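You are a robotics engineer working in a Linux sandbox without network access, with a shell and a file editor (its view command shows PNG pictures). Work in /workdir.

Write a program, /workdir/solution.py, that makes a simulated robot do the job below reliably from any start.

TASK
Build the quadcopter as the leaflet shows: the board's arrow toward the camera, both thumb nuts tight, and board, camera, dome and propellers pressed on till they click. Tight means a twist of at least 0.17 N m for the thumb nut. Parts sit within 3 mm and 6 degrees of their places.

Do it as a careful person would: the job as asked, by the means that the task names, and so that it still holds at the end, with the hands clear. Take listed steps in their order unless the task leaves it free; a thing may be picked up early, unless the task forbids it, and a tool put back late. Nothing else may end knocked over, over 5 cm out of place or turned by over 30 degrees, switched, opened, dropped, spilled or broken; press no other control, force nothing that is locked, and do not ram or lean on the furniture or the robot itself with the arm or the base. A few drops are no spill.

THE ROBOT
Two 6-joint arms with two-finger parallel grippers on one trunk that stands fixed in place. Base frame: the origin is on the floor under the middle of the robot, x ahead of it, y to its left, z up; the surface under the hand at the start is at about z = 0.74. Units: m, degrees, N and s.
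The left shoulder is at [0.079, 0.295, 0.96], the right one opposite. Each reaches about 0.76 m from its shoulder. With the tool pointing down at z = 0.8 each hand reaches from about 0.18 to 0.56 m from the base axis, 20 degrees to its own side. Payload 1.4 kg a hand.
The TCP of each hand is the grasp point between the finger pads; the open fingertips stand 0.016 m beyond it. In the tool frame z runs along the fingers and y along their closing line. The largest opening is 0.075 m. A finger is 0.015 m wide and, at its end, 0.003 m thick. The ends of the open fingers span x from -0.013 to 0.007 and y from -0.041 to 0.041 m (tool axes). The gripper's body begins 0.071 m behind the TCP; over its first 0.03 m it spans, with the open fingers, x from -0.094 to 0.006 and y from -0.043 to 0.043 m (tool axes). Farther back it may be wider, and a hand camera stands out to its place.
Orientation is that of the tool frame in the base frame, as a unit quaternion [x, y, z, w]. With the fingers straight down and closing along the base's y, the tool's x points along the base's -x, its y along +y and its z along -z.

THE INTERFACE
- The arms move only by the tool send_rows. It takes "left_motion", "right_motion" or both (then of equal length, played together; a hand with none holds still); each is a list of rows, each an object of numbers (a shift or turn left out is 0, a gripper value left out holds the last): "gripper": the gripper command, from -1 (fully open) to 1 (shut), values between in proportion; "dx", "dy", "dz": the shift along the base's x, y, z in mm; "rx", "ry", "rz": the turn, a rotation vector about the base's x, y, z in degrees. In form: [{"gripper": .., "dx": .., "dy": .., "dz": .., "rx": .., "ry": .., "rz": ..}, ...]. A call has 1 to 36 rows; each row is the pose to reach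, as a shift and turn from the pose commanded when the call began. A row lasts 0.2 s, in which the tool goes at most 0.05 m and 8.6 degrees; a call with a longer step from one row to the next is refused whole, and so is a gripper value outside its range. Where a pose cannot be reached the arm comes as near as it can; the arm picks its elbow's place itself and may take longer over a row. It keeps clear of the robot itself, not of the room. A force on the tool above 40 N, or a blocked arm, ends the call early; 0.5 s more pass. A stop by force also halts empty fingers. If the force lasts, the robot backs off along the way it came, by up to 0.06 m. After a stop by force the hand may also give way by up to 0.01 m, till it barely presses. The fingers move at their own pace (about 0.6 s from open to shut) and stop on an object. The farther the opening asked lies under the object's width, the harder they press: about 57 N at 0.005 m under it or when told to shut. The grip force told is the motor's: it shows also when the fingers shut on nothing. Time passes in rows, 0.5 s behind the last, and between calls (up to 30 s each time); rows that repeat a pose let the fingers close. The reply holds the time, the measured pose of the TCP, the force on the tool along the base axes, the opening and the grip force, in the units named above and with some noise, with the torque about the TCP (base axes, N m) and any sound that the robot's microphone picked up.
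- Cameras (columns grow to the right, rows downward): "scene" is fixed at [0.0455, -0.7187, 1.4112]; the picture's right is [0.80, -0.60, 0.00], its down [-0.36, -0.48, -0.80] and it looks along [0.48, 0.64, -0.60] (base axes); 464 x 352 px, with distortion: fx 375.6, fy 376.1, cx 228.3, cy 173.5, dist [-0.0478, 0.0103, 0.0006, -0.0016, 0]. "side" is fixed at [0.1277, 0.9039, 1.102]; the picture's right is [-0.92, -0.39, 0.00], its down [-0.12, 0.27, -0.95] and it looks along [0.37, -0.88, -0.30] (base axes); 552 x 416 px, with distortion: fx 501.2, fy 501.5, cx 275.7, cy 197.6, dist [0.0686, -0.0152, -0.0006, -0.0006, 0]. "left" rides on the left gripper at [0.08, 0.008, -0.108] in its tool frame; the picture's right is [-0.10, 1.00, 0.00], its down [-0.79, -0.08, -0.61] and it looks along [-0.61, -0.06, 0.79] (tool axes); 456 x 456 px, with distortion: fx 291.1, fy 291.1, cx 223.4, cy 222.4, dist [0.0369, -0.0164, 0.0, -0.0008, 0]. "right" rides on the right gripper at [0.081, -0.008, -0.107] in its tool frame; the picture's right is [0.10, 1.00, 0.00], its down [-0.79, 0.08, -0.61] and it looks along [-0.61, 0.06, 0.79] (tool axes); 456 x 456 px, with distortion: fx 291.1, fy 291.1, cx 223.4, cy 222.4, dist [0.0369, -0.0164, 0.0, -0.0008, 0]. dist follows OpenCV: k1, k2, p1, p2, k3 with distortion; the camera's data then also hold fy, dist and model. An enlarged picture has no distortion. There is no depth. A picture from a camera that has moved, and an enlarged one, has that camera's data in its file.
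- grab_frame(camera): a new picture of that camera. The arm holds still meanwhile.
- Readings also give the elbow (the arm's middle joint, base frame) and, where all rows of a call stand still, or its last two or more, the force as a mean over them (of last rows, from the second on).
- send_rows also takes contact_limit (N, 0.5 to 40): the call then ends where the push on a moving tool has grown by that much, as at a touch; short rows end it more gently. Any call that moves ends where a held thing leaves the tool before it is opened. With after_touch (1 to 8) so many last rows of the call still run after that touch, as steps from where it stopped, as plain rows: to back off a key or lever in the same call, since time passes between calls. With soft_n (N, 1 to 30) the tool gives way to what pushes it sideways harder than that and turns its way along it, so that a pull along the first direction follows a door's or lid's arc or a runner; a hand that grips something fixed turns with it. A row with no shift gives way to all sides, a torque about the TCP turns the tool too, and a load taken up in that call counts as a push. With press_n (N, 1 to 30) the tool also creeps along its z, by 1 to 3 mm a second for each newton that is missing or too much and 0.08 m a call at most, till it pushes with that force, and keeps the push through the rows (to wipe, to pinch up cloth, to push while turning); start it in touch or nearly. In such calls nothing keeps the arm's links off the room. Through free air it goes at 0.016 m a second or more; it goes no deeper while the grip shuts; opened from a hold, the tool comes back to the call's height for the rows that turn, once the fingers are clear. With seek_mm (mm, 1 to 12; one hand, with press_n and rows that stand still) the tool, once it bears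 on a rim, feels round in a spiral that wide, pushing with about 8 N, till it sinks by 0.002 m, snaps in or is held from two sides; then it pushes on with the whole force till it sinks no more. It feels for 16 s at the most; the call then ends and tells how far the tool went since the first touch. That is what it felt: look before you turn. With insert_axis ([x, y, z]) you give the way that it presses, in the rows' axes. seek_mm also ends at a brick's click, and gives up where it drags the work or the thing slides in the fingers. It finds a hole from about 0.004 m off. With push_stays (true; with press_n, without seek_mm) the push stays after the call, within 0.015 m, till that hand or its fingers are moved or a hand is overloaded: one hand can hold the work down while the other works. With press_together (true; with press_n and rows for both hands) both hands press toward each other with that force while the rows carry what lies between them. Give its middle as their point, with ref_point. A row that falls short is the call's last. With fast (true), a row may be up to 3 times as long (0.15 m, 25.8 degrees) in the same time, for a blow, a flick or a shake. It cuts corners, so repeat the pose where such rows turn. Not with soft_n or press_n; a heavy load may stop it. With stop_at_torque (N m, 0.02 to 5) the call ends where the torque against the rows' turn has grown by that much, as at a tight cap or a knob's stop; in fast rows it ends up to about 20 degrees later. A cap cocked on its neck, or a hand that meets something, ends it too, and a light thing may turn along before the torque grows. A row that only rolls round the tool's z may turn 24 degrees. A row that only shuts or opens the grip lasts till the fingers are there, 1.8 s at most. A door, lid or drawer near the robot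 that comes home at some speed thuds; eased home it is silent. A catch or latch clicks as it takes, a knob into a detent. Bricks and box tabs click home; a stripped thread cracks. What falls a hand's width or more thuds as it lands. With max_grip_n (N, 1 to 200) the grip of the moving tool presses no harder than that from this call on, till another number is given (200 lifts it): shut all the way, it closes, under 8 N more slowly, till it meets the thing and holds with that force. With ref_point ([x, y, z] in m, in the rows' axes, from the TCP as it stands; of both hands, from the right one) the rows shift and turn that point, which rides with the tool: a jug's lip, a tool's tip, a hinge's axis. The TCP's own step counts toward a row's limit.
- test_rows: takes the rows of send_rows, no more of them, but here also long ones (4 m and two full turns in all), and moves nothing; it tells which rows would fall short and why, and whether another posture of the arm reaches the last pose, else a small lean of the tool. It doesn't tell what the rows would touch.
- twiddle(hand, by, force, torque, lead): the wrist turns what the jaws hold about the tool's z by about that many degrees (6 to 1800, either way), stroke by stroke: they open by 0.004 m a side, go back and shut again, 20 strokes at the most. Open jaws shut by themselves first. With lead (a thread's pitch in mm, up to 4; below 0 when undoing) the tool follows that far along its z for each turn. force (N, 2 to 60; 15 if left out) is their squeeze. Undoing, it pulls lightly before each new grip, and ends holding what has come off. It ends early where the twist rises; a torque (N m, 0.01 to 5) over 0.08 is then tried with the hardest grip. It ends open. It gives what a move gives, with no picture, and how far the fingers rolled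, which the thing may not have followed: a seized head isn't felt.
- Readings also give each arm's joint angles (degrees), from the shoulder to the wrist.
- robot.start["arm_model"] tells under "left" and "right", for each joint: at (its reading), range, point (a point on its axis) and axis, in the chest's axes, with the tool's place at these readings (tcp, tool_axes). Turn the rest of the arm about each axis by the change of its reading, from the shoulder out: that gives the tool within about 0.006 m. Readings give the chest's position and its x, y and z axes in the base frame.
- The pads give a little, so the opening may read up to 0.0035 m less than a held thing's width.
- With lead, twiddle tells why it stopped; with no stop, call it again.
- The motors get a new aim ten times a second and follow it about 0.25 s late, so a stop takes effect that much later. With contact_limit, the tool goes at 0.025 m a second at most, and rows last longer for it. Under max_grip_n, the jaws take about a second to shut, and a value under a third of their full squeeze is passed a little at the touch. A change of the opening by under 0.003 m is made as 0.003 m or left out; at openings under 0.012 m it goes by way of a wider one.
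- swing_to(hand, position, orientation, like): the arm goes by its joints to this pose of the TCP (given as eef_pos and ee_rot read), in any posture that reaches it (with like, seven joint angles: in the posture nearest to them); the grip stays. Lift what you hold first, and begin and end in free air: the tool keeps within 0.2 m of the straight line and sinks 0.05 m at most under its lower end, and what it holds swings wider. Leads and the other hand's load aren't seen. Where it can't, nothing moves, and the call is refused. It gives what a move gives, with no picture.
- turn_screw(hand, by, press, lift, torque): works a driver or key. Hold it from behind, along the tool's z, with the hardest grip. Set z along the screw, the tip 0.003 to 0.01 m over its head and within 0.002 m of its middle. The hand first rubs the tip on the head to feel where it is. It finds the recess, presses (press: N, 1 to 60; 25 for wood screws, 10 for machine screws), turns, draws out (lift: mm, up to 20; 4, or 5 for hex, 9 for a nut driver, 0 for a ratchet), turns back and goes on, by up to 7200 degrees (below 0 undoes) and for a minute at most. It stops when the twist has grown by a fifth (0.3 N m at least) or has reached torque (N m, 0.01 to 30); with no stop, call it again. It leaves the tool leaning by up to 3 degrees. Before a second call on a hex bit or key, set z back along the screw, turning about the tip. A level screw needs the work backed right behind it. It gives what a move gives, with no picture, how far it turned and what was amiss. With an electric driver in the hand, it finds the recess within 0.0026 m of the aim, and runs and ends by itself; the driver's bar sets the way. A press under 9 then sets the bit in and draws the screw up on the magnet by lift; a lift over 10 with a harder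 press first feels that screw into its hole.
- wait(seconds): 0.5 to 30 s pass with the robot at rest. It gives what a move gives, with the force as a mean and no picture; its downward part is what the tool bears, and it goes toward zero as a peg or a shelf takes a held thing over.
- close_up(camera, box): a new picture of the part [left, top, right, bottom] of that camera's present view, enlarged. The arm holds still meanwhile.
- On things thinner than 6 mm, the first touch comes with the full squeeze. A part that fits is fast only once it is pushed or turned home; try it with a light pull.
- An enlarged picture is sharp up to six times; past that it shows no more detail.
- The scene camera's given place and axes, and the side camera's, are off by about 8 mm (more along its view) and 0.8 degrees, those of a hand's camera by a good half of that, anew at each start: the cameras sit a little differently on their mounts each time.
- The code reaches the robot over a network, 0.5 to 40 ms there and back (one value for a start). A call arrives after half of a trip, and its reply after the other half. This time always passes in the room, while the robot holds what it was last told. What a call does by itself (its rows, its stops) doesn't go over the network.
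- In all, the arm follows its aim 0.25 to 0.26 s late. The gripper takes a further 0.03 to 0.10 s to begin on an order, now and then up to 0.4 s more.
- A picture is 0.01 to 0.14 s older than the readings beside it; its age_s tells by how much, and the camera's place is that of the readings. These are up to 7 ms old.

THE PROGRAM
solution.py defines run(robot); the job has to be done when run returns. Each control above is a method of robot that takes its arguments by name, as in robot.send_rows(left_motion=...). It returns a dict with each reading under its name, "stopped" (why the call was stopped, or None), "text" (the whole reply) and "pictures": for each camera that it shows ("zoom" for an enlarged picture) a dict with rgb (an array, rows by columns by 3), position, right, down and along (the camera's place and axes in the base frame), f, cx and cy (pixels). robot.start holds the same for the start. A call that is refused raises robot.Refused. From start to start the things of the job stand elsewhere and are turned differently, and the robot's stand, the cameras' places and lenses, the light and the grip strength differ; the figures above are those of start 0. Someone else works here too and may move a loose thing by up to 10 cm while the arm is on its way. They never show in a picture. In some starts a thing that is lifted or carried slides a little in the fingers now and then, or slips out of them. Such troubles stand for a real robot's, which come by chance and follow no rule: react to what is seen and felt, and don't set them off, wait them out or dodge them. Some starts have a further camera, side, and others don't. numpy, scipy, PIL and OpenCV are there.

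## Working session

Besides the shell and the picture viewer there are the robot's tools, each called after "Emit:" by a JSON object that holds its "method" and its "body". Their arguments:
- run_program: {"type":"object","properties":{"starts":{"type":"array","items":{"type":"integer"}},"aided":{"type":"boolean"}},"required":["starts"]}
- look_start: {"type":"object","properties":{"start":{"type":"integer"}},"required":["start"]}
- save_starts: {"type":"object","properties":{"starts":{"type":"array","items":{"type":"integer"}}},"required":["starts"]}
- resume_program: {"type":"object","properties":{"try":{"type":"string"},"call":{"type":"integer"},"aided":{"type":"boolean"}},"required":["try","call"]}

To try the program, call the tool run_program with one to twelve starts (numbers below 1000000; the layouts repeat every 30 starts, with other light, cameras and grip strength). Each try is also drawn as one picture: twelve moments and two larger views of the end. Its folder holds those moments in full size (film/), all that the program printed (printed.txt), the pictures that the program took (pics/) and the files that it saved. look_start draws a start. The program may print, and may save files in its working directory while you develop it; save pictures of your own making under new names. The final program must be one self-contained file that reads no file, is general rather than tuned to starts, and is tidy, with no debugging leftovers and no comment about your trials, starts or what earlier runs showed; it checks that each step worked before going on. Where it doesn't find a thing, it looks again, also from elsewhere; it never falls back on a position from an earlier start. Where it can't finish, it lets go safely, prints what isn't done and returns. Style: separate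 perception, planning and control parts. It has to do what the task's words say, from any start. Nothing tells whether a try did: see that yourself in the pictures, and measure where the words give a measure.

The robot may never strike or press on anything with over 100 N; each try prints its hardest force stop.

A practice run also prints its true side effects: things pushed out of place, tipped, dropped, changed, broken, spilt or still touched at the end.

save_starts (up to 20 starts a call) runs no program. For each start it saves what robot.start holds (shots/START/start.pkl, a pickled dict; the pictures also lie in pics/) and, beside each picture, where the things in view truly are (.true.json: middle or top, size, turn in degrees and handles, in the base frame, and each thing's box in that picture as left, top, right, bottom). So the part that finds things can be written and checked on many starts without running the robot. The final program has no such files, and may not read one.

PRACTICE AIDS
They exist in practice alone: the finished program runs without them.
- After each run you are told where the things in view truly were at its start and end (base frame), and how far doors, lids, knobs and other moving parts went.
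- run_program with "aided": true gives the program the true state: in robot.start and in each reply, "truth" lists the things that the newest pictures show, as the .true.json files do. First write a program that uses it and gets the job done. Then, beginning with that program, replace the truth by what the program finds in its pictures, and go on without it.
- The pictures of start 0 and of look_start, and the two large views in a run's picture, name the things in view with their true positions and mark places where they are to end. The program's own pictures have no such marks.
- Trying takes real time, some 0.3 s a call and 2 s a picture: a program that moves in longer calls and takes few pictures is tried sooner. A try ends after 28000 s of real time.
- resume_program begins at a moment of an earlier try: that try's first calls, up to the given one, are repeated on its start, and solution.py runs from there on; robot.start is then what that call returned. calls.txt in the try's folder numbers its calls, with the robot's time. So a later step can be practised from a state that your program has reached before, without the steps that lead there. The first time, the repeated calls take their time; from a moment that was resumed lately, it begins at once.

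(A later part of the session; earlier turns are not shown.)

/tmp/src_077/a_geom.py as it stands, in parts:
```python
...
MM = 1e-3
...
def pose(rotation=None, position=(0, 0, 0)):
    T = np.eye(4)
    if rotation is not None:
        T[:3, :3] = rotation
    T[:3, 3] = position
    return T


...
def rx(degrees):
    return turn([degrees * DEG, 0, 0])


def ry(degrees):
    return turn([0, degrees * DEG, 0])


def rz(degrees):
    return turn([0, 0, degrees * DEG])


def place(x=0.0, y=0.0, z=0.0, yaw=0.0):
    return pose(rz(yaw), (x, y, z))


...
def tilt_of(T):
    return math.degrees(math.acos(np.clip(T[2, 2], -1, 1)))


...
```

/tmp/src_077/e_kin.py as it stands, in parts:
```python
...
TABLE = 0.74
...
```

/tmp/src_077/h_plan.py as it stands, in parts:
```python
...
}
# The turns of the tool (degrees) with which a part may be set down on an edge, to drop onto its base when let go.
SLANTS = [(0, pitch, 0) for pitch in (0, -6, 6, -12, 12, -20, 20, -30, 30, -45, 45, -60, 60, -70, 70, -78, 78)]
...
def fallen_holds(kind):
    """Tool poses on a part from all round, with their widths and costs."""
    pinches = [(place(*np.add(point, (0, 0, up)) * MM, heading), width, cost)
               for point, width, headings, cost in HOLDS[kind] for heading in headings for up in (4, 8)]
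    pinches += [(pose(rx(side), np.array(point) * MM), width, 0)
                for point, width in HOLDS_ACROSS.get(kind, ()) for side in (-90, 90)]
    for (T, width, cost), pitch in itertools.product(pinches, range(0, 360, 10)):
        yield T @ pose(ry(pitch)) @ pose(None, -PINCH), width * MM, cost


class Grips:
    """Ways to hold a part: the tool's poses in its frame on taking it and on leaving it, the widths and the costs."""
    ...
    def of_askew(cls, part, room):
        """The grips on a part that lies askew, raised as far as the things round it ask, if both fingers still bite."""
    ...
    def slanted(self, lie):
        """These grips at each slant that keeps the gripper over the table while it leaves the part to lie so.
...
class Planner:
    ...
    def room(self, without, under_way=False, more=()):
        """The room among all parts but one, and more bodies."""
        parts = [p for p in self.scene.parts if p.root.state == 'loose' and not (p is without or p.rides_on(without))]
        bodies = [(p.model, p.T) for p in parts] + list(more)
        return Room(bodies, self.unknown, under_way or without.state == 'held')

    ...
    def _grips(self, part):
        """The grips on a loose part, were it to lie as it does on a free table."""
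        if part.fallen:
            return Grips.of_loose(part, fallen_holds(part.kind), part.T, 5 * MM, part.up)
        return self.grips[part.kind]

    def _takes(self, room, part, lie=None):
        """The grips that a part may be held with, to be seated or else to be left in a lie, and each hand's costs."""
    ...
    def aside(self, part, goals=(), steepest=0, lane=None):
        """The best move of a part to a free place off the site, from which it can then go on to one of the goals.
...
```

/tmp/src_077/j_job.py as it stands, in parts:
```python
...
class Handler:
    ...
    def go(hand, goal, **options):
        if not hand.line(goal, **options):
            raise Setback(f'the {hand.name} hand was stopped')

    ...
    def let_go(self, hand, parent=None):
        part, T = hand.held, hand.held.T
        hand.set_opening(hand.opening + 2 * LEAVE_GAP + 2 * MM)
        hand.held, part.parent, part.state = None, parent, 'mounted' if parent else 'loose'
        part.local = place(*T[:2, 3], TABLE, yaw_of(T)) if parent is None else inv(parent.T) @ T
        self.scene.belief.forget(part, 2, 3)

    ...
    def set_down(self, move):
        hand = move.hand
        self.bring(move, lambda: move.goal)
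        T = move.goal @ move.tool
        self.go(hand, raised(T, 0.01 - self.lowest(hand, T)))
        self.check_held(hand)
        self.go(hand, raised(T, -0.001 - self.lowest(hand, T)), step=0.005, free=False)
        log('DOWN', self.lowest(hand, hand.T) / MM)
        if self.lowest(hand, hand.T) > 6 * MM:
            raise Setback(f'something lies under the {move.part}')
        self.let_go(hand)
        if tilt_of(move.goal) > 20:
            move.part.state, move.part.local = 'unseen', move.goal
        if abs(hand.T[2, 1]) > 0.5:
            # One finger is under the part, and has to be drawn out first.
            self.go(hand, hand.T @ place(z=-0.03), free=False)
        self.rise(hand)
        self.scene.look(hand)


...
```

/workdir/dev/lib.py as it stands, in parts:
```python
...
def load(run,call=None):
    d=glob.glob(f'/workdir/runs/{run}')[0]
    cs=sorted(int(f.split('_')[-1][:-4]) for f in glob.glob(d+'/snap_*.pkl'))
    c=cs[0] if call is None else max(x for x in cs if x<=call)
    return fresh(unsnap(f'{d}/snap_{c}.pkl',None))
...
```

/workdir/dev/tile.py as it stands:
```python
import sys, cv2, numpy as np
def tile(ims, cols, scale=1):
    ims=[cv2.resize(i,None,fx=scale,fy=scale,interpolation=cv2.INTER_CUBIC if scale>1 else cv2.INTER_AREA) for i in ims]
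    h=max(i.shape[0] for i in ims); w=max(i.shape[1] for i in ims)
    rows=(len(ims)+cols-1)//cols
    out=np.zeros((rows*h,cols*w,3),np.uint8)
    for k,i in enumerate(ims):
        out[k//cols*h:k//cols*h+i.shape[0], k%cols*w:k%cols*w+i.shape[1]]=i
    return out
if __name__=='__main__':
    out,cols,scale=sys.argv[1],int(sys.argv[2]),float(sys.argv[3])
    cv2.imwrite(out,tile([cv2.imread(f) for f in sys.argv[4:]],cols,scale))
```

View /workdir/v/ends.png

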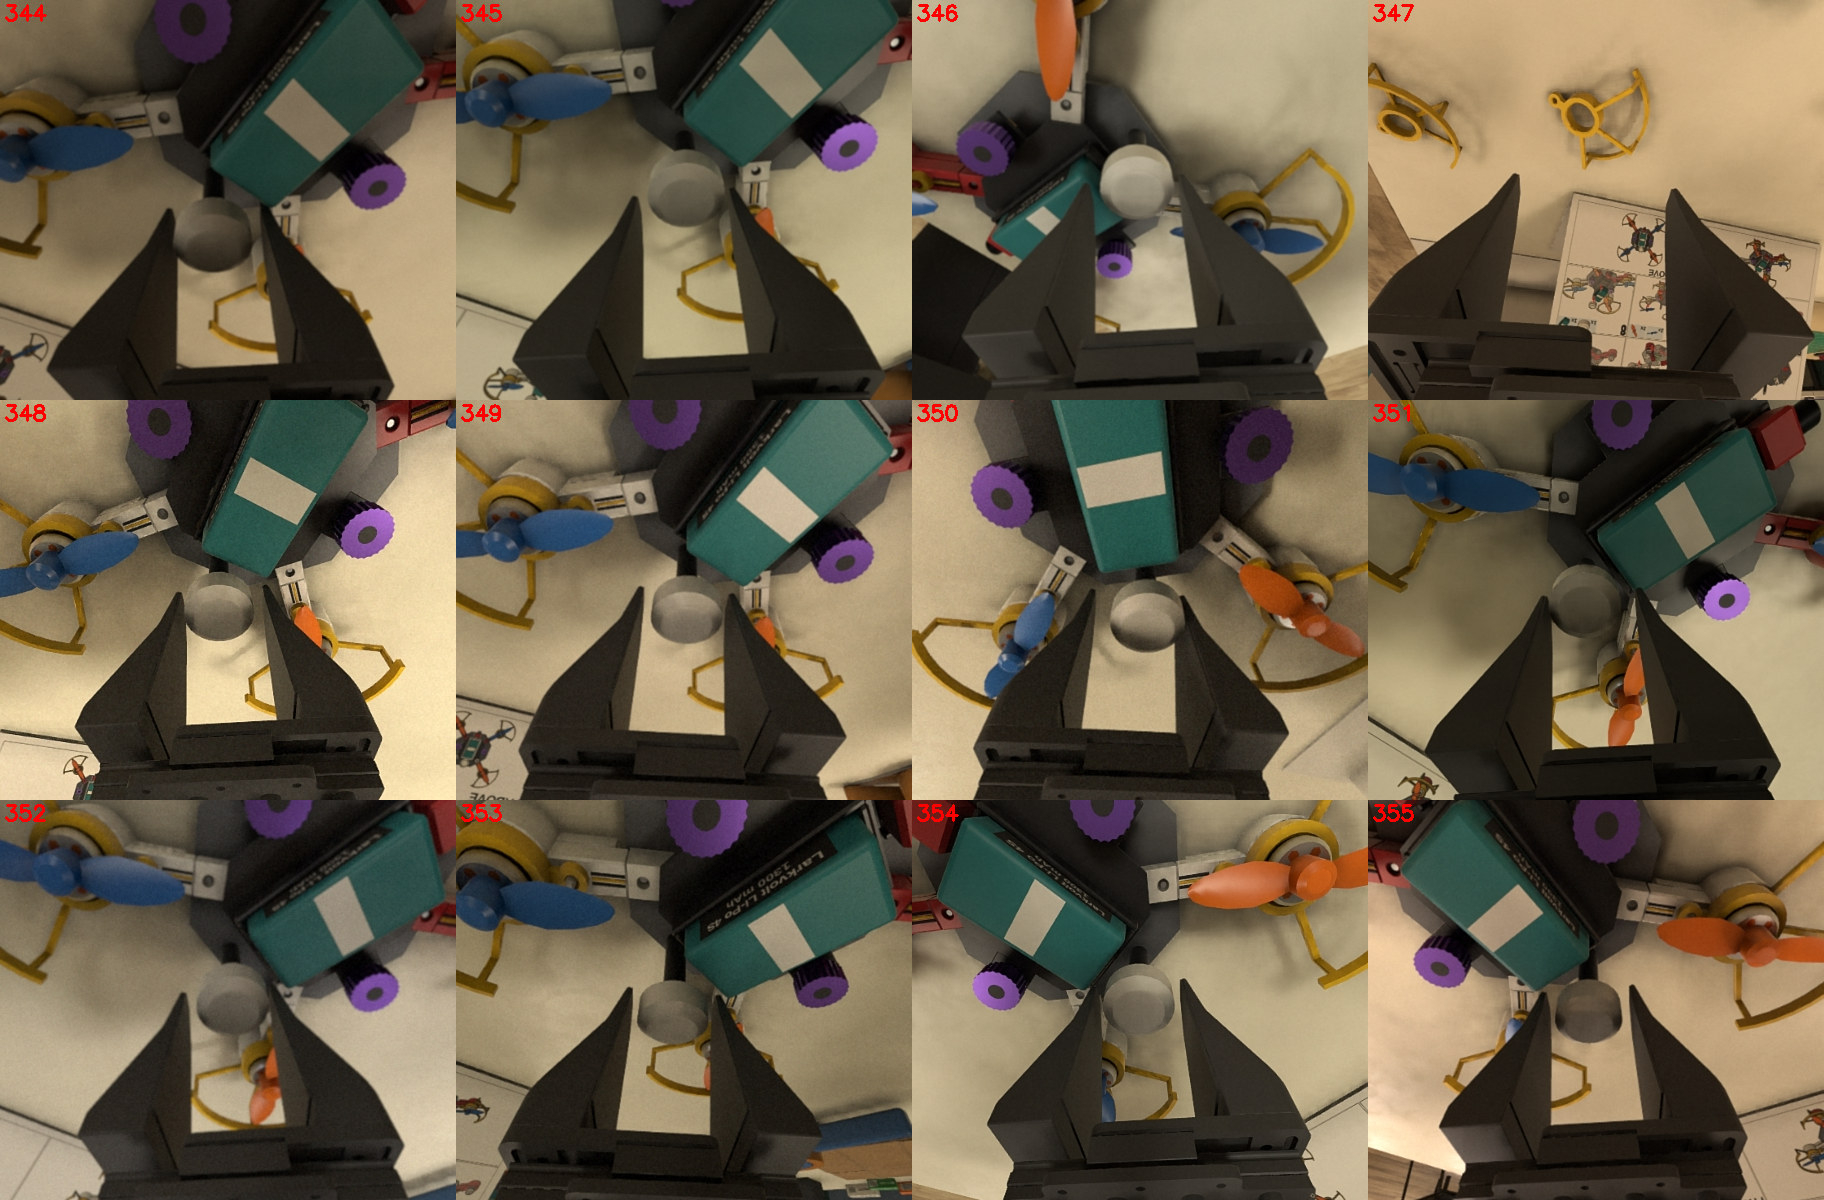

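```bash
cd /workdir && cat > /tmp/u1.py <<'PY'
exec(open('/workdir/dev/lib.py').read())
def setup(xy=(.579,-.202),yaw=82):
    b=load('049_start317',99999); sc=b.scene; pl=b.planner
    sc.hub.local=place(.352,-.046,TABLE,-93); pl.site=sc.hub.T
    free=lambda k,c:[p for p in sc.parts if p.kind==k and p.colour==c and p.state=='loose']
    for step in b.steps[:6]:
        for s in step:
            if s.kind=='guard' and s.T[1,3]<-.046: continue
            p=free(s.kind,s.colour)[0]; p.state,p.parent,p.local='mounted',s.parent,s.local; s.part,s.done=p,True
    free('dome','white')[0].local=place(.42,-.25,TABLE)
    free('prop','orange')[0].local=place(.475,-.381,TABLE,179)
    g=free('guard','yellow')[0]; R=rz(yaw)@ry(-22)@rx(180); c=g.model.corners@R.T
    mid=R@((g.model.corners.min(0)+g.model.corners.max(0))/2)
    g.local=pose(R,(xy[0]-mid[0],xy[1]-mid[1],TABLE-c[:,2].min()))
    return b,g
if __name__=='__main__':
    b,g=setup(); pl=b.planner; print('middle',g.middle,'tilt',tilt_of(g.T),'lies',len(g.lies))
    t=time.time(); room=pl.room(g)
    G=pl._grips(g); print('grips',len(G.picks)); A=Grips.of_askew(g,room); print('askew grips',len(A.picks))
    for T in A.picks[::max(1,len(A.picks)//12)]: print('  close',T[:3,1].round(2),'along',(g.T@T)[:3,2].round(2),(T[:3,3]/MM).round())
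    S=A.slanted(g.lies[0]) if len(A.picks) else A; print('righting grips',len(S.picks))
    if len(S.picks): print({h.name:int(np.isfinite(c).sum()) for h,c in pl._takes(room,g,g.lies[0])[1].items()})
    m=pl.aside(g); print('aside',m and m.cost,round(time.time()-t,1))
PY
timeout 100 python3 /tmp/u1.py
```

```text
middle [ 0.58 -0.2   0.75] tilt 158.00000000000003 lies 2
grips 21
askew grips 9
  close [-0.  1. -0.] along [ 0.05  0.37 -0.93] [-1. -0. -4.]
  close [-0.  1. -0.] along [ 0.    0.03 -1.  ] [ 2.  0. -3.]
  close [-0.  1. -0.] along [ 0.03  0.21 -0.98] [ 1.  0. -4.]
  close [-0.  1. -0.] along [ 0.05  0.37 -0.93] [-1.  0.  1.]
  close [-0.  1. -0.] along [ 0.03  0.21 -0.98] [1. 0. 0.]
  close [-0.  1. -0.] along [ 0.05  0.37 -0.93] [-1.  0.  1.]
  close [-0.  1. -0.] along [ 0.03  0.21 -0.98] [1. 0. 0.]
  close [-0.  1. -0.] along [ 0.05  0.37 -0.93] [-1.  0.  3.]
  close [-0.  1. -0.] along [ 0.03  0.21 -0.98] [1. 0. 3.]
righting grips 0
aside None 0.5
```

```bash
cd /workdir && cat > /tmp/offs.py <<'PY'
import numpy as np
# hub; arms; guards; props; plate; battery; board  (x, y, yaw) from the reported end states
D={
344:((.352,-.008,-94),[(.289,-.064),(.297,.056),(.417,.048),(.409,-.071)],[(.255,-.094),(.267,.09),(.451,.077),(.439,-.104)],[(.265,-.086),(.275,.081),(.442,.069),(.431,-.096)],[(.352,-.008),(.351,-.009),(.352,-.008)]),
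345:((.362,.029,-92),[(.3,-.029),(.304,.091),(.424,.087),(.42,-.033)],[(.451,-.066),(.274,.123),(.457,.117),(.267,-.059)],[(.276,-.051),(.282,.115),(.448,.11),(.443,-.057)],[(.363,.028),(.363,.028),(.362,.029)]),
346:((.369,.041,-94),[(.304,-.014),(.313,.105),(.433,.096),(.425,-.023)],[(.455,-.056),(.468,.125),(.284,.139),(.27,-.044)],[(.28,-.036),(.291,.13),(.458,.118),(.446,-.047)],[(.368,.041),(.368,.041),(.369,.041)]),
348:((.364,-.002,-94),[(.3,-.057),(.309,.063),(.43,.054),(.42,-.066)],[(.279,.096),(.463,.083),(.266,-.086),(.448,-.1)],[(.454,.075),(.288,.087),(.275,-.078),(.441,-.091)],[(.365,-.002),(.366,-.002),(.364,-.002)]),
349:((.375,-.038,-93),[(.312,-.096),(.317,.025),(.438,.019),(.432,-.101)],[(.462,-.134),(.47,.049),(.287,.058),(.279,-.126)],[(.288,-.119),(.295,.049),(.462,.041),(.454,-.125)],[(.374,-.038),(.374,-.037),(.375,-.038)]),
350:((.373,-.047,-103),[(.301,-.092),(.329,.025),(.447,-.003),(.418,-.12)],[(.442,-.157),(.264,-.116),(.485,.02),(.306,.063)],[(.274,-.11),(.312,.053),(.475,.014),(.435,-.147)],[(.374,-.047),(.373,-.048),(.373,-.047)]),
351:((.352,.003,-94),[(.289,-.053),(.297,.068),(.417,.059),(.409,-.06)],[(.256,-.083),(.451,.088),(.268,.101),(.439,-.094)],[(.264,-.075),(.276,.092),(.442,.08),(.43,-.085)],[(.353,.003),(.352,.002),(.352,.003)]),
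352:((.369,-.015,-92),[(.307,-.073),(.311,.047),(.431,.043),(.427,-.077)],[(.458,-.11),(.281,.08),(.463,.074),(.274,-.104)],[(.283,-.096),(.289,.071),(.455,.065),(.45,-.101)],[(.368,-.016),(.367,-.016),(.369,-.015)]),
353:((.412,-.015,-89),[(.351,.043),(.354,-.077),(.472,.046),(.474,-.074)],[(.507,-.104),(.503,.078),(.318,.074),(.323,-.109)],[(.331,-.101),(.327,.066),(.494,.069),(.498,-.097)],[(.413,-.015),(.412,-.016),(.412,-.015)]),
354:((.357,.042,-93),[(.294,-.014),(.301,.105),(.42,.1),(.414,-.02)],[(.444,-.053),(.27,.139),(.454,.129),(.261,-.044)],[(.27,-.036),(.279,.13),(.445,.122),(.436,-.044)],[(.358,.042),(.357,.043),(.357,.042)]),
355:((.36,.037,-91),[(.302,.098),(.299,-.022),(.421,.095),(.419,-.024)],[(.451,-.056),(.454,.126),(.27,.13),(.267,-.053)],[(.275,-.045),(.279,.121),(.445,.118),(.442,-.047)],[(.361,.036),(.36,.035),(.36,.037)])}
for k,(h,a,g,p,c) in D.items():
    out=[]
    for L in (a,g,p):
        d=(np.array(L)-h[:2])*1e3; r=np.hypot(*d.T); an=(np.degrees(np.arctan2(d[:,1],d[:,0]))-h[2])%90-45
        out.append(f'side {np.abs(r*np.radians(an)).max():.1f} r {r.min():.0f}-{r.max():.0f}')
    print(k,' | '.join(out),'| centre',np.hypot(*((np.array(c)-h[:2])*1e3).T).max().round(1))
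PY
python3 /tmp/offs.py
```

```text
344 side 1.7 r 84-86 | side 2.7 r 130-130 | side 1.9 r 117-118 | centre 1.4
345 side 0.1 r 85-85 | side 0.4 r 129-130 | side 0.6 r 117-118 | centre 1.4
346 side 1.1 r 84-85 | side 1.6 r 130-130 | side 0.5 r 117-118 | centre 1.0
348 side 1.1 r 84-87 | side 0.9 r 129-130 | side 1.0 r 117-118 | centre 2.0
349 side 0.9 r 85-86 | side 1.2 r 129-130 | side 2.0 r 118-119 | centre 1.4
350 side 1.9 r 84-86 | side 2.5 r 129-131 | side 2.3 r 117-119 | centre 1.0
351 side 1.7 r 84-86 | side 2.0 r 129-130 | side 1.1 r 117-118 | centre 1.0
352 side 0.1 r 85-85 | side 1.0 r 129-130 | side 0.6 r 117-118 | centre 2.2
353 side 1.3 r 84-86 | side 2.0 r 129-130 | side 1.5 r 117-119 | centre 1.0
354 side 0.9 r 84-86 | side 1.1 r 129-130 | side 1.2 r 117-119 | centre 1.0
355 side 0.7 r 84-85 | side 1.3 r 129-130 | side 0.8 r 117-118 | centre 2.0
```

```bash
cd /workdir && for d in runs/076* runs/077_start332 runs/077_start343 runs/078*; do echo $d $(date -u -r $d/calls.txt +%H:%M) $(stat -c %w $d | cut -c12-16); done; grep -n -B1 -A4 "def holding\|def gripping" src/i_hand.py; grep -n -A22 "def set_opening" src/i_hand.py; grep -n -A22 "def inspect_held" src/g_scene.py; head -3 runs/076*/calls.txt; ls -t /tmp/*.py | head -12; cat dev/mk.sh dev/xl.py
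cp -r src /tmp/src_work_backup
python3 - <<'PY'
s=open('/workdir/src/h_plan.py').read()
s=s.replace("""# The turns of the tool (degrees) with which""","""# Where a part that lies upside down may also be pinched: the middle (mm), the heading and the width (mm).
HOLDS_OVERTURNED = {'guard': [(rz(yaw) @ (46, 0, 1.7), yaw, 3.8) for yaw in (-62, 0, 62)]}
# The turns of the tool (degrees) with which""")
s=s.replace("""    for (T, width, cost), pitch in itertools.product(pinches, range(0, 360, 10)):""","""    pinches += [(place(*point * MM, heading + half), width, 2)
                for point, heading, width in HOLDS_OVERTURNED.get(kind, ()) for half in (0, 180)]
    for (T, width, cost), pitch in itertools.product(pinches, range(0, 360, 10)):""")
open('/workdir/src/h_plan.py','w').write(s)
PY
timeout 100 python3 /tmp/u1.py
```

```text
runs/076_start293 00:00 02:14
runs/077_start332 00:00 02:26
runs/077_start343 00:00 02:27
runs/078_start344 00:00 03:22
runs/078_start345 00:00 03:23
runs/078_start346 00:00 03:22
runs/078_start347 00:00 03:22
runs/078_start348 00:00 03:22
runs/078_start349 00:00 03:22
runs/078_start350 00:00 03:23
runs/078_start351 00:00 03:23
runs/078_start352 00:00 03:22
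runs/078_start353 00:00 03:22
runs/078_start354 00:00 03:23
runs/078_start355 00:00 03:22
43-    @property
44:    def gripping(self):
45-        return self.reply[self.name + '_grasp_force'] > 5
46-
47-    @property
48:    def holding(self):
49-        """Whether the fingers still stand as they did on the part that they took."""
50-        return self.gripping and self.opening > max(self.width - 0.007, 0.004)
51-
52-    def picture(self, box=None):
144:    def set_opening(self, opening):
145-        """Moves the fingers; if a jolt halts them, they are told again."""
146-        if self._send([self.command], opening)['stopped']:
147-            self._send([self.command], opening)
148-
149-    def press(self, force):
150-        """Pushes straight down with a force, which stays until the hand is moved."""
151-        self._send([self.command] * 12, press_n=force, insert_axis=[0, 0, -1], push_stays=True)
152-        self.pressing = force > 1
153-
154-    def ease(self):
155-        if self.pressing:
156-            self.press(1)
157-
158-    def bear_down(self, force):
159-        """Aims each joint beyond where it stands by what it gives while the fingertips bear a weight."""
160-        joints = self.linkage.frames(self.angles)[1]
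161-        torques = -force * np.cross(joints[:, 1], apply(self.read, (0, 0, 0.016)) - joints[:, 0])[:, 2]
162-        self._send(list(self._rows([self.linkage.frames(self.angles + self.bias + GIVE * torques)[0]], 0.006)))
163-
164-    def shove(self, force):
165-        """Pushes down harder than press can, by aiming deep and stopping at a force."""
166-        self.pressing = self.line(raised(self.T, -0.08), free=False, contact_limit=force)
370:    def inspect_held(self, hand):
371-        """Fits the held part in the fingers; false if it should show there and does not."""
372-        part = hand.held
373-        model, T, taken = self.whole(part), inv(hand.mount) @ part.local, inv(hand.mount) @ hand.taken
374-        view = hand.zoom = self._zoom(hand, model, T, 0.12)
375-        others = self._around(hand, view, [part], riders=True)
376-        fit = max((refine([view], model, T, spread((1, 1, 0.3), (1, 1, 3)), others, reaches, taken)
377-                   for reaches in ((4, 3), (12, 8, 5, 3))), key=lambda f: f.score)
378-        free = refine([view], model, fit.T, spread(4, 6), others, (12, 8, 5, 3))
379-        if free.score < FOUND:
380-            start = shift_into_place(view, model, T, others, 10 * MM * view.f / T[2, 3]).T
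381-            free = max(free, refine([view], model, start, spread(6, 10), others, (24, 16, 10, 5, 3), T),
382-                       key=lambda f: f.score)
383-        log('held', part, fit.score, fit.count, twist_of(inv(taken) @ fit.T) / U, 'free', free.score, twist_of(inv(taken) @ free.T) / U)
384-        if free.score > max(FOLLOWED, fit.score + 0.06):
385-            fit, hand.taken = free, hand.mount @ free.T
386-        there = convincing(view, model, others, fit, free)
387-        if there:
388-            part.local = hand.mount @ fit.T
389-        show(self, hand, view, 'held')
390-        return there or fit.count < 10
391-
392-    def inspect_target(self, hand, part):
1 0.8 s swing_to
2 3.0 s send_rows
3 3.7 s swing_to
/tmp/offs.py
/tmp/u1.py
/tmp/end77.py
/tmp/solution_077.py
/tmp/xr.py
/tmp/t11.py
/tmp/xf.py
/tmp/t10.py
/tmp/t9.py
/tmp/t8.py
/tmp/t7.py
/tmp/solution_073.py
#!/bin/bash
# usage: mk.sh tail.py ...  -> solution.py
cd /workdir; python3 - "$@" <<'PY'
import sys,glob
parts=[open(f).read().strip('\n') for f in sorted(glob.glob('src/*.py'))+sys.argv[1:]]
open('solution.py','w').write('\n\n\n'.join(parts)+'\n')
compile(open('solution.py').read(),'s','exec')
PY
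def fresh(b):
    for p in b.scene.parts: p.model=Model(SOLIDS[p.kind](p.colour)); p.lies=lies_of(p.model,p.period)
    b.planner.grips={p.kind:Grips.of_loose(p,upright_holds(p.kind),np.eye(4)) for p in {p.kind:p for p in b.scene.parts}.values()}
    if not hasattr(b,'steps'): b.steps=leaflet(b.scene.hub)
    for st in b.steps:
        for s in st: s.entry,s.rest=np.array(FITS[s.kind])*MM
    for h in b.hands:
        for k,v in dict(clicked=False,pressing=False,balks=0,width=None,zoom=None,swaying=False).items():
            if not hasattr(h,k): setattr(h,k,v)
    for p in b.scene.parts:
        if not hasattr(p,'sought'): p.sought=False
        if not hasattr(p,'dropped'): p.dropped=False
        p.lookalikes=lookalikes_of(p.model)
    if not isinstance(getattr(b.scene,'hints',None),dict): b.scene.hints={str(p):[] for p in b.scene.parts}
    if not hasattr(b.planner,'failures'): b.planner.failures=[]
    if not hasattr(b.scene,'bare'): b.scene.bare=b.planner.unknown.heights<TABLE
    if not hasattr(b,'running'): b.running={h:[0.08] for h in b.hands}
    if not hasattr(b,'checks'): b.checks=collections.Counter()
    b.arms=b.steps[2]
    return b
def side(robot,p,w=.16,cam='side'):
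    pic=robot.start['pictures'].get(cam) or robot.grab_frame(camera=cam)['pictures'][cam]
    robot.start['pictures'][cam]=pic
    q=apply(inv(camera_pose(pic)),p); u=q[:2]/q[2]*pic['f']+(pic['cx'],pic['cy']); r=w/2*pic['f']/q[2]
    z=robot.close_up(camera=cam,box=[int(u[0]-r),int(u[1]-r*.7),int(u[0]+r),int(u[1]+r*.7)])['pictures']['zoom']
    cv2.imwrite(f's{DEV.calls:04d}.jpg',z['rgb'][:,:,::-1])
def remap(b,d):
    """dev: rebuild the table map of an old snapshot from its survey pictures"""
    import glob,json
    fs=sorted(glob.glob(d+'/pics/*.json'))[:120]; js=[json.load(open(f)) for f in fs]; out=[]
    for hand,angles,vote in b.scene.glimpses[:40]:
        c=[(np.abs(hand.linkage.solve(camera_pose(p)@inv(hand.told_mount))-angles).max(),f,p) for f,p in zip(fs,js) if f.endswith(hand.name+'.json')]
        e,f,p=min(c,key=lambda x:x[0])
        if e<.3: out.append((hand,angles,colour_masks(View(dict(p,rgb=cv2.imread(f[:-4]+'png')[:,:,::-1]),hand.white))['plain']))
    b.scene.glimpses=out; b.scene.map_table(); site=b.planner.site; b.planner=Planner(b.scene); b.planner.site=site
middle [ 0.58 -0.2   0.75] tilt 158.00000000000003 lies 2
grips 82
askew grips 65
  close [-0.  1. -0.] along [ 0.05  0.37 -0.93] [-1. -0. -4.]
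  close [-0.  1. -0.] along [ 0.05  0.37 -0.93] [-1.  0.  1.]
  close [0.88 0.47 0.  ] along [-0.09  0.46 -0.88] [ 20. -38.  -8.]
  close [0.88 0.47 0.  ] along [ 0.33  0.16 -0.93] [ 23. -43.  -8.]
  close [-0.88 -0.47 -0.  ] along [ 0.45  0.04 -0.89] [ 24. -46.  -8.]
  close [-0.  1. -0.] along [ 0.05  0.37 -0.93] [45.  0. -8.]
  close [-0.  1. -0.] along [-0.07 -0.46 -0.88] [53.  0. -5.]
  close [-0. -1.  0.] along [ 0.05  0.37 -0.93] [47.  0. -8.]
  close [-0. -1.  0.] along [-0.07 -0.46 -0.88] [54.  0. -4.]
  close [-0. -1.  0.] along [ 0.07  0.52 -0.85] [45.  0. -8.]
  close [-0.88  0.47 -0.  ] along [-0.68  0.   -0.73] [25. 47. -5.]
  close [ 0.88 -0.47  0.  ] along [ 0.05  0.37 -0.93] [22. 41. -8.]
  close [ 0.88 -0.47  0.  ] along [-0.68  0.   -0.73] [25. 48. -4.]
righting grips 12
{'left': 0, 'right': 2}
aside 35.746528761577714 0.9
```

```bash
cd /workdir && cat /tmp/xr.py; cat dev/hooks.py; grep -h " gripped " runs/075_start32[1-4]/log.txt | awk '{d=$(NF-1)-$NF; k=$(NF-2); s[k]+=d; n[k]++} END{for(k in s) print k, s[k]/n[k]}'; sed -n 1090,1092p runs/078_start347/calls.txt; grep -n "\.holding\|\.width" src/*.py | grep -v widths | cut -c1-170; sed -n 60,142p src/i_hand.py
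```

```text
def run(robot):
    global MOST_SETBACKS
    MOST_SETBACKS=8
    b=fresh(unsnap('/workdir/runs/075_start293/snap_293.pkl',Spy(robot)))
    for h in b.hands:
        h._note(robot.start); h.command,h.in_step=h.read,False
    for p in b.scene.those('loose'): b.scene.belief.doubt(p,3,3)
    DEV.stop=DEV.calls+190
    with contextlib.suppress(Enough): b.build()
    b.finish()
import pickle, os, sys, time, traceback
U=np.array([MM]*3+[DEG]*3)
np.set_printoptions(linewidth=250,suppress=True,precision=2)
class Enough(Exception): pass
class DEV: stop=1e9; calls=0; t=0.0; f=None; n=0; show=True
def fmt(x):
    if isinstance(x,(float,np.floating)): return f'{x:.2f}'
    if isinstance(x,tuple): return '('+' '.join(fmt(y) for y in x)+')'
    if isinstance(x,dict) and 'text' in x:
        extra=[l for l in x['text'].split('\n') if not any(l.startswith(k+':') for k in x if k not in('stopped',))]
        return f"stopped={x.get('stopped')} "+' | '.join(extra)[:700]+' '+' '.join(f"{k}={v}" for k,v in x.items() if k not in('text','pictures','stopped','t') and not k.startswith(('left_','right_','chest')))
    return str(x)
def log(*a):
    if DEV.f is None: DEV.f=open('log.txt','a',buffering=1)
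    if a[0]=='Q': a=a[:5]+tuple(' '.join(f'{v:.3f}' for v in x) for x in a[5:])
    if a[0]=='rows': r=a[4]; h=a[1]; a=a+('F',r[h+'_force'],'M',r[h+'_torque'],'w',r[h+'_width'])
    DEV.f.write(f'{DEV.calls} {DEV.t:.0f}s '+' '.join(fmt(x) for x in a)+'\n')
def show(scene,hand,view,tag,extra=()):
    if not DEV.show: return
    im=np.clip(view.rgb*np.array([190,185,170]),0,255).astype(np.uint8)[:,:,::-1].copy()
    items=scene._around(hand,view)+list(extra)
    for k,(m,T) in enumerate(items):
        o=Outline(view,m,T,[x for j,x in enumerate(items) if j!=k],spacing=4)
        for q,s in zip(view.pixels(apply(T,o.points)).round().astype(int),o.signed): im[q[1],q[0]]=(0,255,0) if s else (255,0,255)
    cv2.putText(im,f'{DEV.calls} {tag}',(4,448),0,.5,(0,255,255))
    cv2.imwrite(f'o{DEV.calls:04d}_{tag}.jpg',im,[1,92,cv2.IMWRITE_JPEG_SAMPLING_FACTOR,cv2.IMWRITE_JPEG_SAMPLING_FACTOR_444])
TRUTH={}
def note_truth(r):
    t=r.get('truth')
    if t and any(x['name']=='quadcopter hub' for x in t) and sum(x['name']=='motor arm' for x in t)==4: TRUTH['all']=t; TRUTH['call']=DEV.calls
def truth_asides():
    if not TRUTH: return ''
    t=TRUTH['all']; h=next(x for x in t if x['name']=='quadcopter hub'); out=[]
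    for k in (45,135,225,315):
        a=math.radians(h['yaw']+k); u=np.array([math.cos(a),math.sin(a)]); n=np.array([-u[1],u[0]]); c=np.array(h['centre'][:2]); s=''
        for name,r in (('motor arm',.085),('kit propeller',.118),('rotor guard',.13)):
            for x in t:
                d=np.array(x['centre'][:2])-c
                if x['name']==name and length(d-r*u)<.012: s+=f" {name.split()[1][0]}{d@n*1000:+.1f}"+(f"({(x['yaw']-h['yaw']-k+180)%360-180:+.0f})" if r<.1 else '')
        out.append(s)
    return f"TRUTH@{TRUTH['call']} hub {h['yaw']}"+' |'.join(out)
class Spy:
    def __init__(s,r): s._r=r; s.start=r.start; s.Refused=r.Refused
    def __getattr__(s,k):
        f=getattr(s._r,k)
        def g(**kw):
            DEV.calls+=1; r=f(**kw); DEV.t=r.get('t',DEV.t); note_truth(r); return r
        return g
class Pk(pickle.Pickler):
    def persistent_id(s,o):
        if isinstance(o,Spy): return 'robot'
        if isinstance(o,type) and globals().get(o.__name__) is o and o.__module__==Spy.__module__: return 'C'+o.__name__
def snap(b,name):
    keep=[h.view for h in b.hands]; b.scene.glimpses=[]
    for h in b.hands:
        h.zoom=None
        if h.view is not None: h.view=copy.copy(h.view); h.view._smooth,h.view._fields,h.view.rgb,h.view.features={},{},None,None
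    with open(f'snap_{name}.pkl','wb') as f: Pk(f,2).dump((b,DEV.calls))
    for h,v in zip(b.hands,keep): h.view=v
    log('SNAP',name)
def unsnap(path,robot):
    class Up(pickle.Unpickler):
        def persistent_load(s,p): return robot if p=='robot' else globals()[p[1:]]
    b,DEV.calls=Up(open(path,'rb')).load(); b.troubles=(Setback,robot.Refused if robot else Setback); return b
def checkpoint(b,shaken=False):
    if b.planner and not shaken:
        t=b.troubles; b.troubles=None; snap(b,str(DEV.calls)); b.troubles=t
        if DEV.calls>DEV.stop: raise Enough
battery -0.125
camera -0.942857
guard -2.23333
board -0.983333
nut -1.17333
prop -1.2
plate -0.7125
arm -1.305
hub -0.875
dome -1.58571
1090 1138.9 s send_rows
1091 1139.9 s wait
1092 1139.9 s grab_frame
src/h_plan.py:294:        self.cost, self.hand, self.part, self.tool, self.width, self.goal = cost, hand, part, tool, width, goal
src/h_plan.py:413:        room, opening = self.room(move.part, under_way=True), move.width + 2 * TAKE_GAP - 2 * MM
src/i_hand.py:22:        self.held, self.taken, self.width, self.balks = None, None, None, 0
src/i_hand.py:50:        return self.gripping and self.opening > max(self.width - 0.007, 0.004)
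src/j_job.py:164:        self.approach(move, move.width + 2 * TAKE_GAP)
src/j_job.py:166:        log('gripped', part, hand.opening / MM, move.width / MM)
src/j_job.py:167:        if not -0.005 < hand.opening - move.width < 0.003:
src/j_job.py:168:            hand.set_opening(move.width + 2 * TAKE_GAP)
src/j_job.py:178:        hand.held, hand.taken, hand.width, hand.balks = part, local, hand.opening, 0
src/j_job.py:184:        if not hand.holding or not self.scene.inspect_held(hand):
src/j_job.py:270:            if hand.holding and not hand.clicked:
src/j_job.py:508:        hand, opening, misses = move.hand, move.width + 2 * TAKE_GAP, []
src/j_job.py:570:            if hand.held and not hand.holding:
                picture = self.robot.close_up(camera=self.name, box=box)['pictures']['zoom']
            before, self.read = self.read, camera_pose(picture) @ inv(self.told_mount)
            self.swaying = length((self.read - before)[:3, 3]) > 3 * MM
            if not self.swaying:
                break
        return picture

    def _rows(self, commands, step):
        """Splits a path of commanded poses into steps that are short enough."""
        before = self.command
        for T in commands:
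            shift, swing = T[:3, 3] - before[:3, 3], turn_of(T[:3, :3] @ before[:3, :3].T)
            n = max(1, math.ceil(length(shift) / step), math.ceil(length(swing) / (8.3 * DEG)))
            yield from (pose(turn(swing * k / n) @ before[:3, :3], before[:3, 3] + shift * k / n)
                        for k in range(1, n + 1))
            before = T

    def _send(self, commands, opening=None, **options):
        rows = []
        for T in commands:
            values = np.r_[(T[:3, 3] - self.command[:3, 3]) / MM, turn_of(T[:3, :3] @ self.command[:3, :3].T) / DEG]
            rows.append(dict(zip(('dx', 'dy', 'dz', 'rx', 'ry', 'rz'), values.round(3).tolist())))
            if opening is not None:
                rows[-1]['gripper'] = float(np.clip(1 - 2 * opening / WIDE, -1, 1))
        reply = self._note(self.robot.send_rows(**{self.name + '_motion': rows}, **options))
        self.command, self.swaying = commands[-1], length((commands[-1] - self.command)[:3, 3]) > 0.1
        log('rows', self.name, len(rows), options, reply)
        if reply['stopped'] or 'press_n' in options:
            self.command, self.in_step = self.read, False
        elif 'out of reach' in reply['text']:
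            self.command, self.in_step = self.linkage.frames(self.angles + self.bias)[0], False
        return reply

    def get_in_step(self):
        """Makes the commanded pose a known one again, if the arm can take it; for free air only."""
        if not self.in_step:
            T = self.read
            with contextlib.suppress(self.robot.Refused):
                self._note(self.robot.swing_to(hand=self.name, position=T[:3, 3].tolist(),
                                               orientation=Rotation.from_matrix(T[:3, :3]).as_quat().tolist(),
                                               like=self.reply[self.name + '_joint angles']))
                self.command, self.in_step = T, True

    def follow(self, poses, step=0.045, opening=None, free=True, **options):
        """Goes through true poses, by at most step a row; false if the move was stopped."""
        before, lead, commands = self.angles, np.zeros(6), []
        for T in poses:
            q = self.gauge.joints(T)
            lead = np.clip(lead + (q - before) / 0.15, -1, 1)
            commands.append(self.linkage.frames(q + self.bias + lead * self.friction)[0])
            before = q
        rows = list(self._rows(commands, step))
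        while rows:
            turned = [length(turn_of(T[:3, :3] @ self.command[:3, :3].T)) > 160 * DEG for T in rows[:36]]
            n = turned.index(True) if any(turned) else len(turned)
            stopped = self._send(rows[:n], opening, **options)['stopped']
            if stopped:
                # A finger that still touched a part which was let go stops the call as it comes clear.
                return self.held is None and 'left the tool' in stopped and self.line(poses[-1], free=False)
            rows = rows[n:]
        log('Q', self.name, free, self.in_step, self.held is not None, before, self.angles, lead, self.bias, self.friction)
        if free and self.in_step and before[2] > 60:
            miss = np.clip(before - self.angles, -0.4, 0.4)
            self.bias = np.clip(self.bias + 0.15 * miss, -1.5, 1.5)
            self.friction = np.clip(self.friction + 0.1 * miss * lead, 0.03, 1.0)
        return True

    def line(self, goal, step=0.03, **options):
        """Goes to a pose along a straight line."""
        start = self.T
        shift, swing = goal[:3, 3] - start[:3, 3], turn_of(goal[:3, :3] @ start[:3, :3].T)
        n = max(1, math.ceil(length(shift) / step))
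        return self.follow([pose(turn(swing * k / n) @ start[:3, :3], start[:3, 3] + shift * k / n)
                            for k in range(1, n + 1)], **options)

    def sweep(self, goal):
        """Poses on the way to a goal, as the joints would go there, in steps that the tool and the elbow can follow."""
        start, end = self.angles, self.gauge.joints(goal)
        poses = [self.gauge.truly(start + (end - start) * s)[0] for s in np.linspace(0, 1, 5)]
        n = 4 * max(max(length(b[:3, 3] - a[:3, 3]) / 0.043, length(turn_of(b[:3, :3] @ a[:3, :3].T)) / (7.6 * DEG))
                    for a, b in zip(poses, poses[1:]))
        n = math.ceil(max(n, np.abs(end - start)[:3].max() / 6))
        return [self.gauge.truly(start + (end - start) * s)[0] for s in np.linspace(0, 1, n + 2)[1:]]
```

```bash
cd /workdir && python3 - <<'PY'
def ed(f,a,b):
    s=open(f).read(); assert s.count(a)==1,(f,a); open(f,'w').write(s.replace(a,b))
ed('src/i_hand.py',"max(self.width - 0.007, 0.004)","max(self.width - 0.007, min(self.width / 2, 0.004))")
ed('src/j_job.py',"if not -0.005 < hand.opening - move.width < 0.003:","if not max(move.width - 0.005, 0.5 * MM) < hand.opening < move.width + 0.003:")
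ed('src/j_job.py',"""        self.let_go(hand)
        if tilt_of(move.goal) > 20:""","""        underneath = abs(hand.T[2, 1]) > 0.5 or move.part.local[2, 2] > 0.1
        self.let_go(hand)
        if tilt_of(move.goal) > 20:""")
ed('src/j_job.py',"""        if abs(hand.T[2, 1]) > 0.5:
            # One finger is under the part, and has to be drawn out first.
            self.go(hand, hand.T @ place(z=-0.03), free=False)""","""        if underneath:
            # Fingers that are under the part have to be drawn out first.
            self.go(hand, hand.T @ place(z=-0.04), free=False)""")
PY
sed -n 79,155p src/f_belief.py; grep -n -A32 "def look(" src/g_scene.py; grep -n -A16 "^class Scene" src/g_scene.py; grep -n -A22 "def map_table" src/g_scene.py; grep -n -A30 "def calibrate" src/g_scene.py
```

```text
class Belief:
    """A Kalman filter over both arms' errors and over each part's shift and turn on what carries it.

    A part that lies askew has more freedom than that, and is simply taken to be where it was last seen.
    """

    def __init__(self, hands, parts):
        sizes = [len(Gauge.DOUBT)] * len(hands) + [3] * len(parts)
        ends = np.cumsum(sizes)
        self.span = {thing: np.arange(end - size, end) for thing, size, end in zip([*hands, *parts], sizes, ends)}
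        self.P = np.diag(np.r_[np.tile(Gauge.DOUBT, len(hands)), np.zeros(3 * len(parts))] ** 2)
        self.last = {hand: hand.angles for hand in hands}

    def forget(self, part, shift_mm, turn_deg):
        """Drops what is known of a part's place, but for the given doubt."""
        self.P[self.span[part], :] = self.P[:, self.span[part]] = 0
        self.doubt(part, shift_mm, turn_deg)

    def doubt(self, part, shift_mm, turn_deg):
        span = self.span[part]
        self.P[span, span] += np.array([shift_mm * MM, shift_mm * MM, turn_deg * DEG]) ** 2

    def note_move(self, hand):
        """Lets the passing part of an arm's error fade as its joints move."""
        travel = length(hand.angles - self.last[hand])
        if travel > 0.05:
            kept, play = 0.85 * math.exp(-travel / 20), self.span[hand][Gauge.PLAY]
            hand.gauge.error[Gauge.PLAY] *= kept
            self.P[play, :] *= kept
            self.P[:, play] *= kept
            self.P[play, play] += (1 - kept ** 2) * Gauge.DOUBT[Gauge.PLAY] ** 2
            self.P[self.span[hand], self.span[hand]] += (0.01 * Gauge.DOUBT) ** 2 * min(1.0, travel / 30)
            self.last[hand] = hand.angles

    def _slopes(self, hand, part):
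        """A part's pose in a hand's camera, and its twist there for each entry of the state."""
        tool, arm = hand.gauge.truly(hand.angles)
        T, slopes, link = part.T, np.zeros((6, len(self.P))), part
        slopes[:, self.span[hand]] = -adjoint(inv(T) @ tool) @ arm
        while link is not None:
            slopes[:, self.span[link]] = adjoint(inv(T) @ link.T @ pose(link.local[:3, :3].T))[:, [0, 1, 5]]
            link = link.parent
        return inv(tool @ hand.mount) @ T, slopes

    def expect(self, hand, part):
        """Where a hand's camera should see a part, and the covariance of that."""
        T, slopes = self._slopes(hand, part)
        return T, slopes @ self.P @ slopes.T + (spread(2, 3) if part.askew else spread(0.3, 0.3))

    def _weigh(self, hand, part, fit):
        T, slopes = self._slopes(hand, part)
        covariance = np.linalg.inv(fit.information + np.linalg.inv(spread(100, 60)))
        miss = twist_of(inv(T) @ fit.T) + covariance @ fit.pull
        noise = 4 * covariance + spread(0.25, (0.4, 0.4, 0.3 if part.period else 180))
        return miss, slopes, slopes @ self.P @ slopes.T + noise + spread(2, 3) * part.askew

    def surprise(self, hand, part, fit):
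        """The squared Mahalanobis distance of a fit from what was expected."""
        miss, _, total = self._weigh(hand, part, fit)
        return float(miss @ np.linalg.solve(total, miss))

    def update(self, hand, part, fit):
        if part.askew:
            part.lie_at(hand.T @ hand.mount @ fit.T)
            self.forget(part, 2, 3)
            return
        miss, slopes, total = self._weigh(hand, part, fit)
        total = total * max(1.0, miss @ np.linalg.solve(total, miss) / 12)
        gain = np.linalg.solve(total, slopes @ self.P).T
        step, shrink = gain @ miss, gain @ slopes @ self.P
        self.P -= (shrink + shrink.T) / 2
        for thing, span in self.span.items():
            if not isinstance(thing, Part):
                thing.gauge.error += step[span]
            elif thing.state in ('loose', 'mounted'):
                dx, dy, yaw = step[span]
                thing.local = pose(turn([0, 0, yaw]) @ thing.local[:3, :3], thing.local[:3, 3] + (dx, dy, 0))
166:    def look(self, hand):
167-        """Takes a picture, follows the loose parts in it, and searches it for those that are missing."""
168-        view = self._view(hand)
169-        eye = (hand.T @ hand.mount)[:3, 3]
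170-        loose = sorted(self.those('loose'), key=lambda part: length(part.T[:3, 3] - eye))
171-        if not any([self._follow(hand, view, part) for part in loose]) and len(loose) > len(self.those('loose')) + 1:
172-            # When nothing is where it should be, the picture was taken while the arm still swayed.
173-            for part in loose:
174-                part.state = 'loose'
175-            return
176-        masks = colour_masks(view)
177-        for kind, colour, _ in KIT:
178-            for part in self.those('unseen', kind, colour):
179-                spots = list(self._seeds(hand, TELLTALES[str(part)], masks, self._around(hand, view)))
180-                if part is self.hub and part.local is not None and self._shows(hand, part.T[:3, 3]):
181-                    spots.append(apply(part.T, np.array(TELLTALES[str(part)][1]) * MM))
182-                if not any(self._try(hand, view, part, spot) for spot in spots):
183-                    break
184-            if not self.those('unseen', kind, colour):
185-                self.hints[f'{colour} {kind}'].clear()
186-        if not self.bare.any():
187-            self.glimpses.append((hand, hand.angles, masks['plain']))
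188-        show(self, hand, view, 'look')
189-
190-    def inspect(self, hand, part):
191-        """Looks closely at a loose or mounted part; true if it is about where it was thought to be."""
192-        view = self._zoom(hand, self.whole(part), self.belief.expect(hand, part)[0])
193-        found = self._follow(hand, view, part)
194-        if found:
195-            self._check_lie(hand, view, part)
196-        show(self, hand, view, 'inspect')
197-        return found
198-
107:class Scene:
108-    """Keeps track of the kit's parts through the pictures of the hand cameras."""
109-
110-    def __init__(self, hands):
111-        self.hands = hands
112-        self.parts = [Part(kind, colour) for kind, colour, count in KIT for _ in range(count)]
113-        self.hub, self.belief = self.parts[0], Belief(hands, self.parts)
114-        self.glimpses, self.hints = [], {str(part): [] for part in self.parts}
115-        self.bare = np.zeros(GRID.shape[:2], bool)
116-
117-    def those(self, state=None, kind=None, colour=None):
118-        return [part for part in self.parts if state in (None, part.state) and kind in (None, part.kind)
119-                and colour in (None, part.colour)]
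120-
121-    def whole(self, part):
122-        """The model of a part with all that is mounted on it."""
123-        return part.model.joined([(p.model, inv(part.T) @ p.T) for p in self.parts if p.rides_on(part)])
430:    def map_table(self):
431-        """Finds the cells of the map with plain table top or a part in them, and with nothing else above."""
432-        votes, own = np.zeros((3, *GRID.shape[:2])), np.zeros(GRID.shape[:2], np.uint8)
433-        for hand, angles, plain in self.glimpses:
434-            camera = hand.gauge.truly(angles)[0] @ hand.mount
435-            bodies = [(part.model, inv(camera) @ part.T) for part in self.those('loose')]
436-            bodies = [(gripper_model(WIDE), inv(hand.mount))] + [(model, T) for model, T in bodies if T[2, 3] > 0.1]
437-            vote = np.where(plain, 1, -1) * ~silhouette(hand.view, bodies, 9)
438-            votes += [from_above(hand.view, camera, [vote], height) for height in (0, 0.02, 0.04)]
439-        for part in self.those('loose'):
440-            cells = np.rint((apply(part.T, part.model.corners) - GRID[0, 0])[:, 1::-1] / CELL).astype(np.int32)
441-            cv2.fillConvexPoly(own, cv2.convexHull(cells), 1)
442-        bare = (votes[0] > 0.3) & np.all(votes > -0.3, axis=0) | cv2.dilate(own, disc(5)) & (votes[0] > -0.3) | own
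443-        _, labels, stats, _ = cv2.connectedComponentsWithStats(1 - cv2.morphologyEx(bare, cv2.MORPH_CLOSE, disc(2)))
444-        bare = ((labels == 0) | (stats[labels, cv2.CC_STAT_AREA] < 60)).astype(np.uint8)
445-        _, labels, stats, _ = cv2.connectedComponentsWithStats(cv2.morphologyEx(bare, cv2.MORPH_OPEN, disc(6)))
446-        self.bare = labels == 1 + np.argmax(stats[1:, cv2.CC_STAT_AREA])
125:    def calibrate(self, hand):
126-        """Finds the table's colour in a hand's camera, and where that camera truly sits, from the fingers in it."""
127-        picture = hand.picture()
128-        hand.white = white_of(picture['rgb'])
129-        views = [View(picture, hand.white), View(hand.picture([88, 130, 368, 410]), hand.white)]
130-        fingers, told, carry = gripper_model(hand.opening), inv(hand.told_mount), adjoint(hand.told_mount)
131-        T = shift_into_place(views[0], fingers, told, [], 36).T
132-        fit = refine(views, fingers, T, carry @ spread(4, 0.3) @ carry.T, (), (12, 12, 6, 3), told)
133-        log('calibrate', hand.name, fit.score, twist_of(told @ inv(fit.T)) / U, hand.white)
134-        if fit.score > FOUND:
135-            hand.mount = inv(fit.T)
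136-        return fit.score > FOUND
137-
138-    def _around(self, hand, view, without=(), riders=False):
139-        """The gripper and the parts that may show in a view, as models with their poses in the camera."""
140-        bodies, to_camera = [(gripper_model(hand.opening), inv(hand.mount))], inv(hand.T @ hand.mount)
141-        bodies += [(gripper_model(other.opening), to_camera @ other.T) for other in self.hands
142-                   if other is not hand and length(other.T[:3, 3] - hand.T[:3, 3]) < 0.3]
143-        for part in self.parts:
144-            left_out = any(part is other or (riders and part.rides_on(other)) for other in without)
145-            if part.state != 'unseen' and not left_out and not (part.rides_on(self.hub) and self.hub.state == 'unseen'):
146-                T = to_camera @ part.T
147-                low, high = frame_of(view, part.model, T)
148-                if T[2, 3] > 0.02 and np.all(high > 0) and np.all(low < view.size):
149-                    bodies.append((part.model, T))
150-        return bodies
151-
152-    def _view(self, hand):
153-        hand.view = View(hand.picture(), hand.white)
154-        self.belief.note_move(hand)
155-        return hand.view
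```

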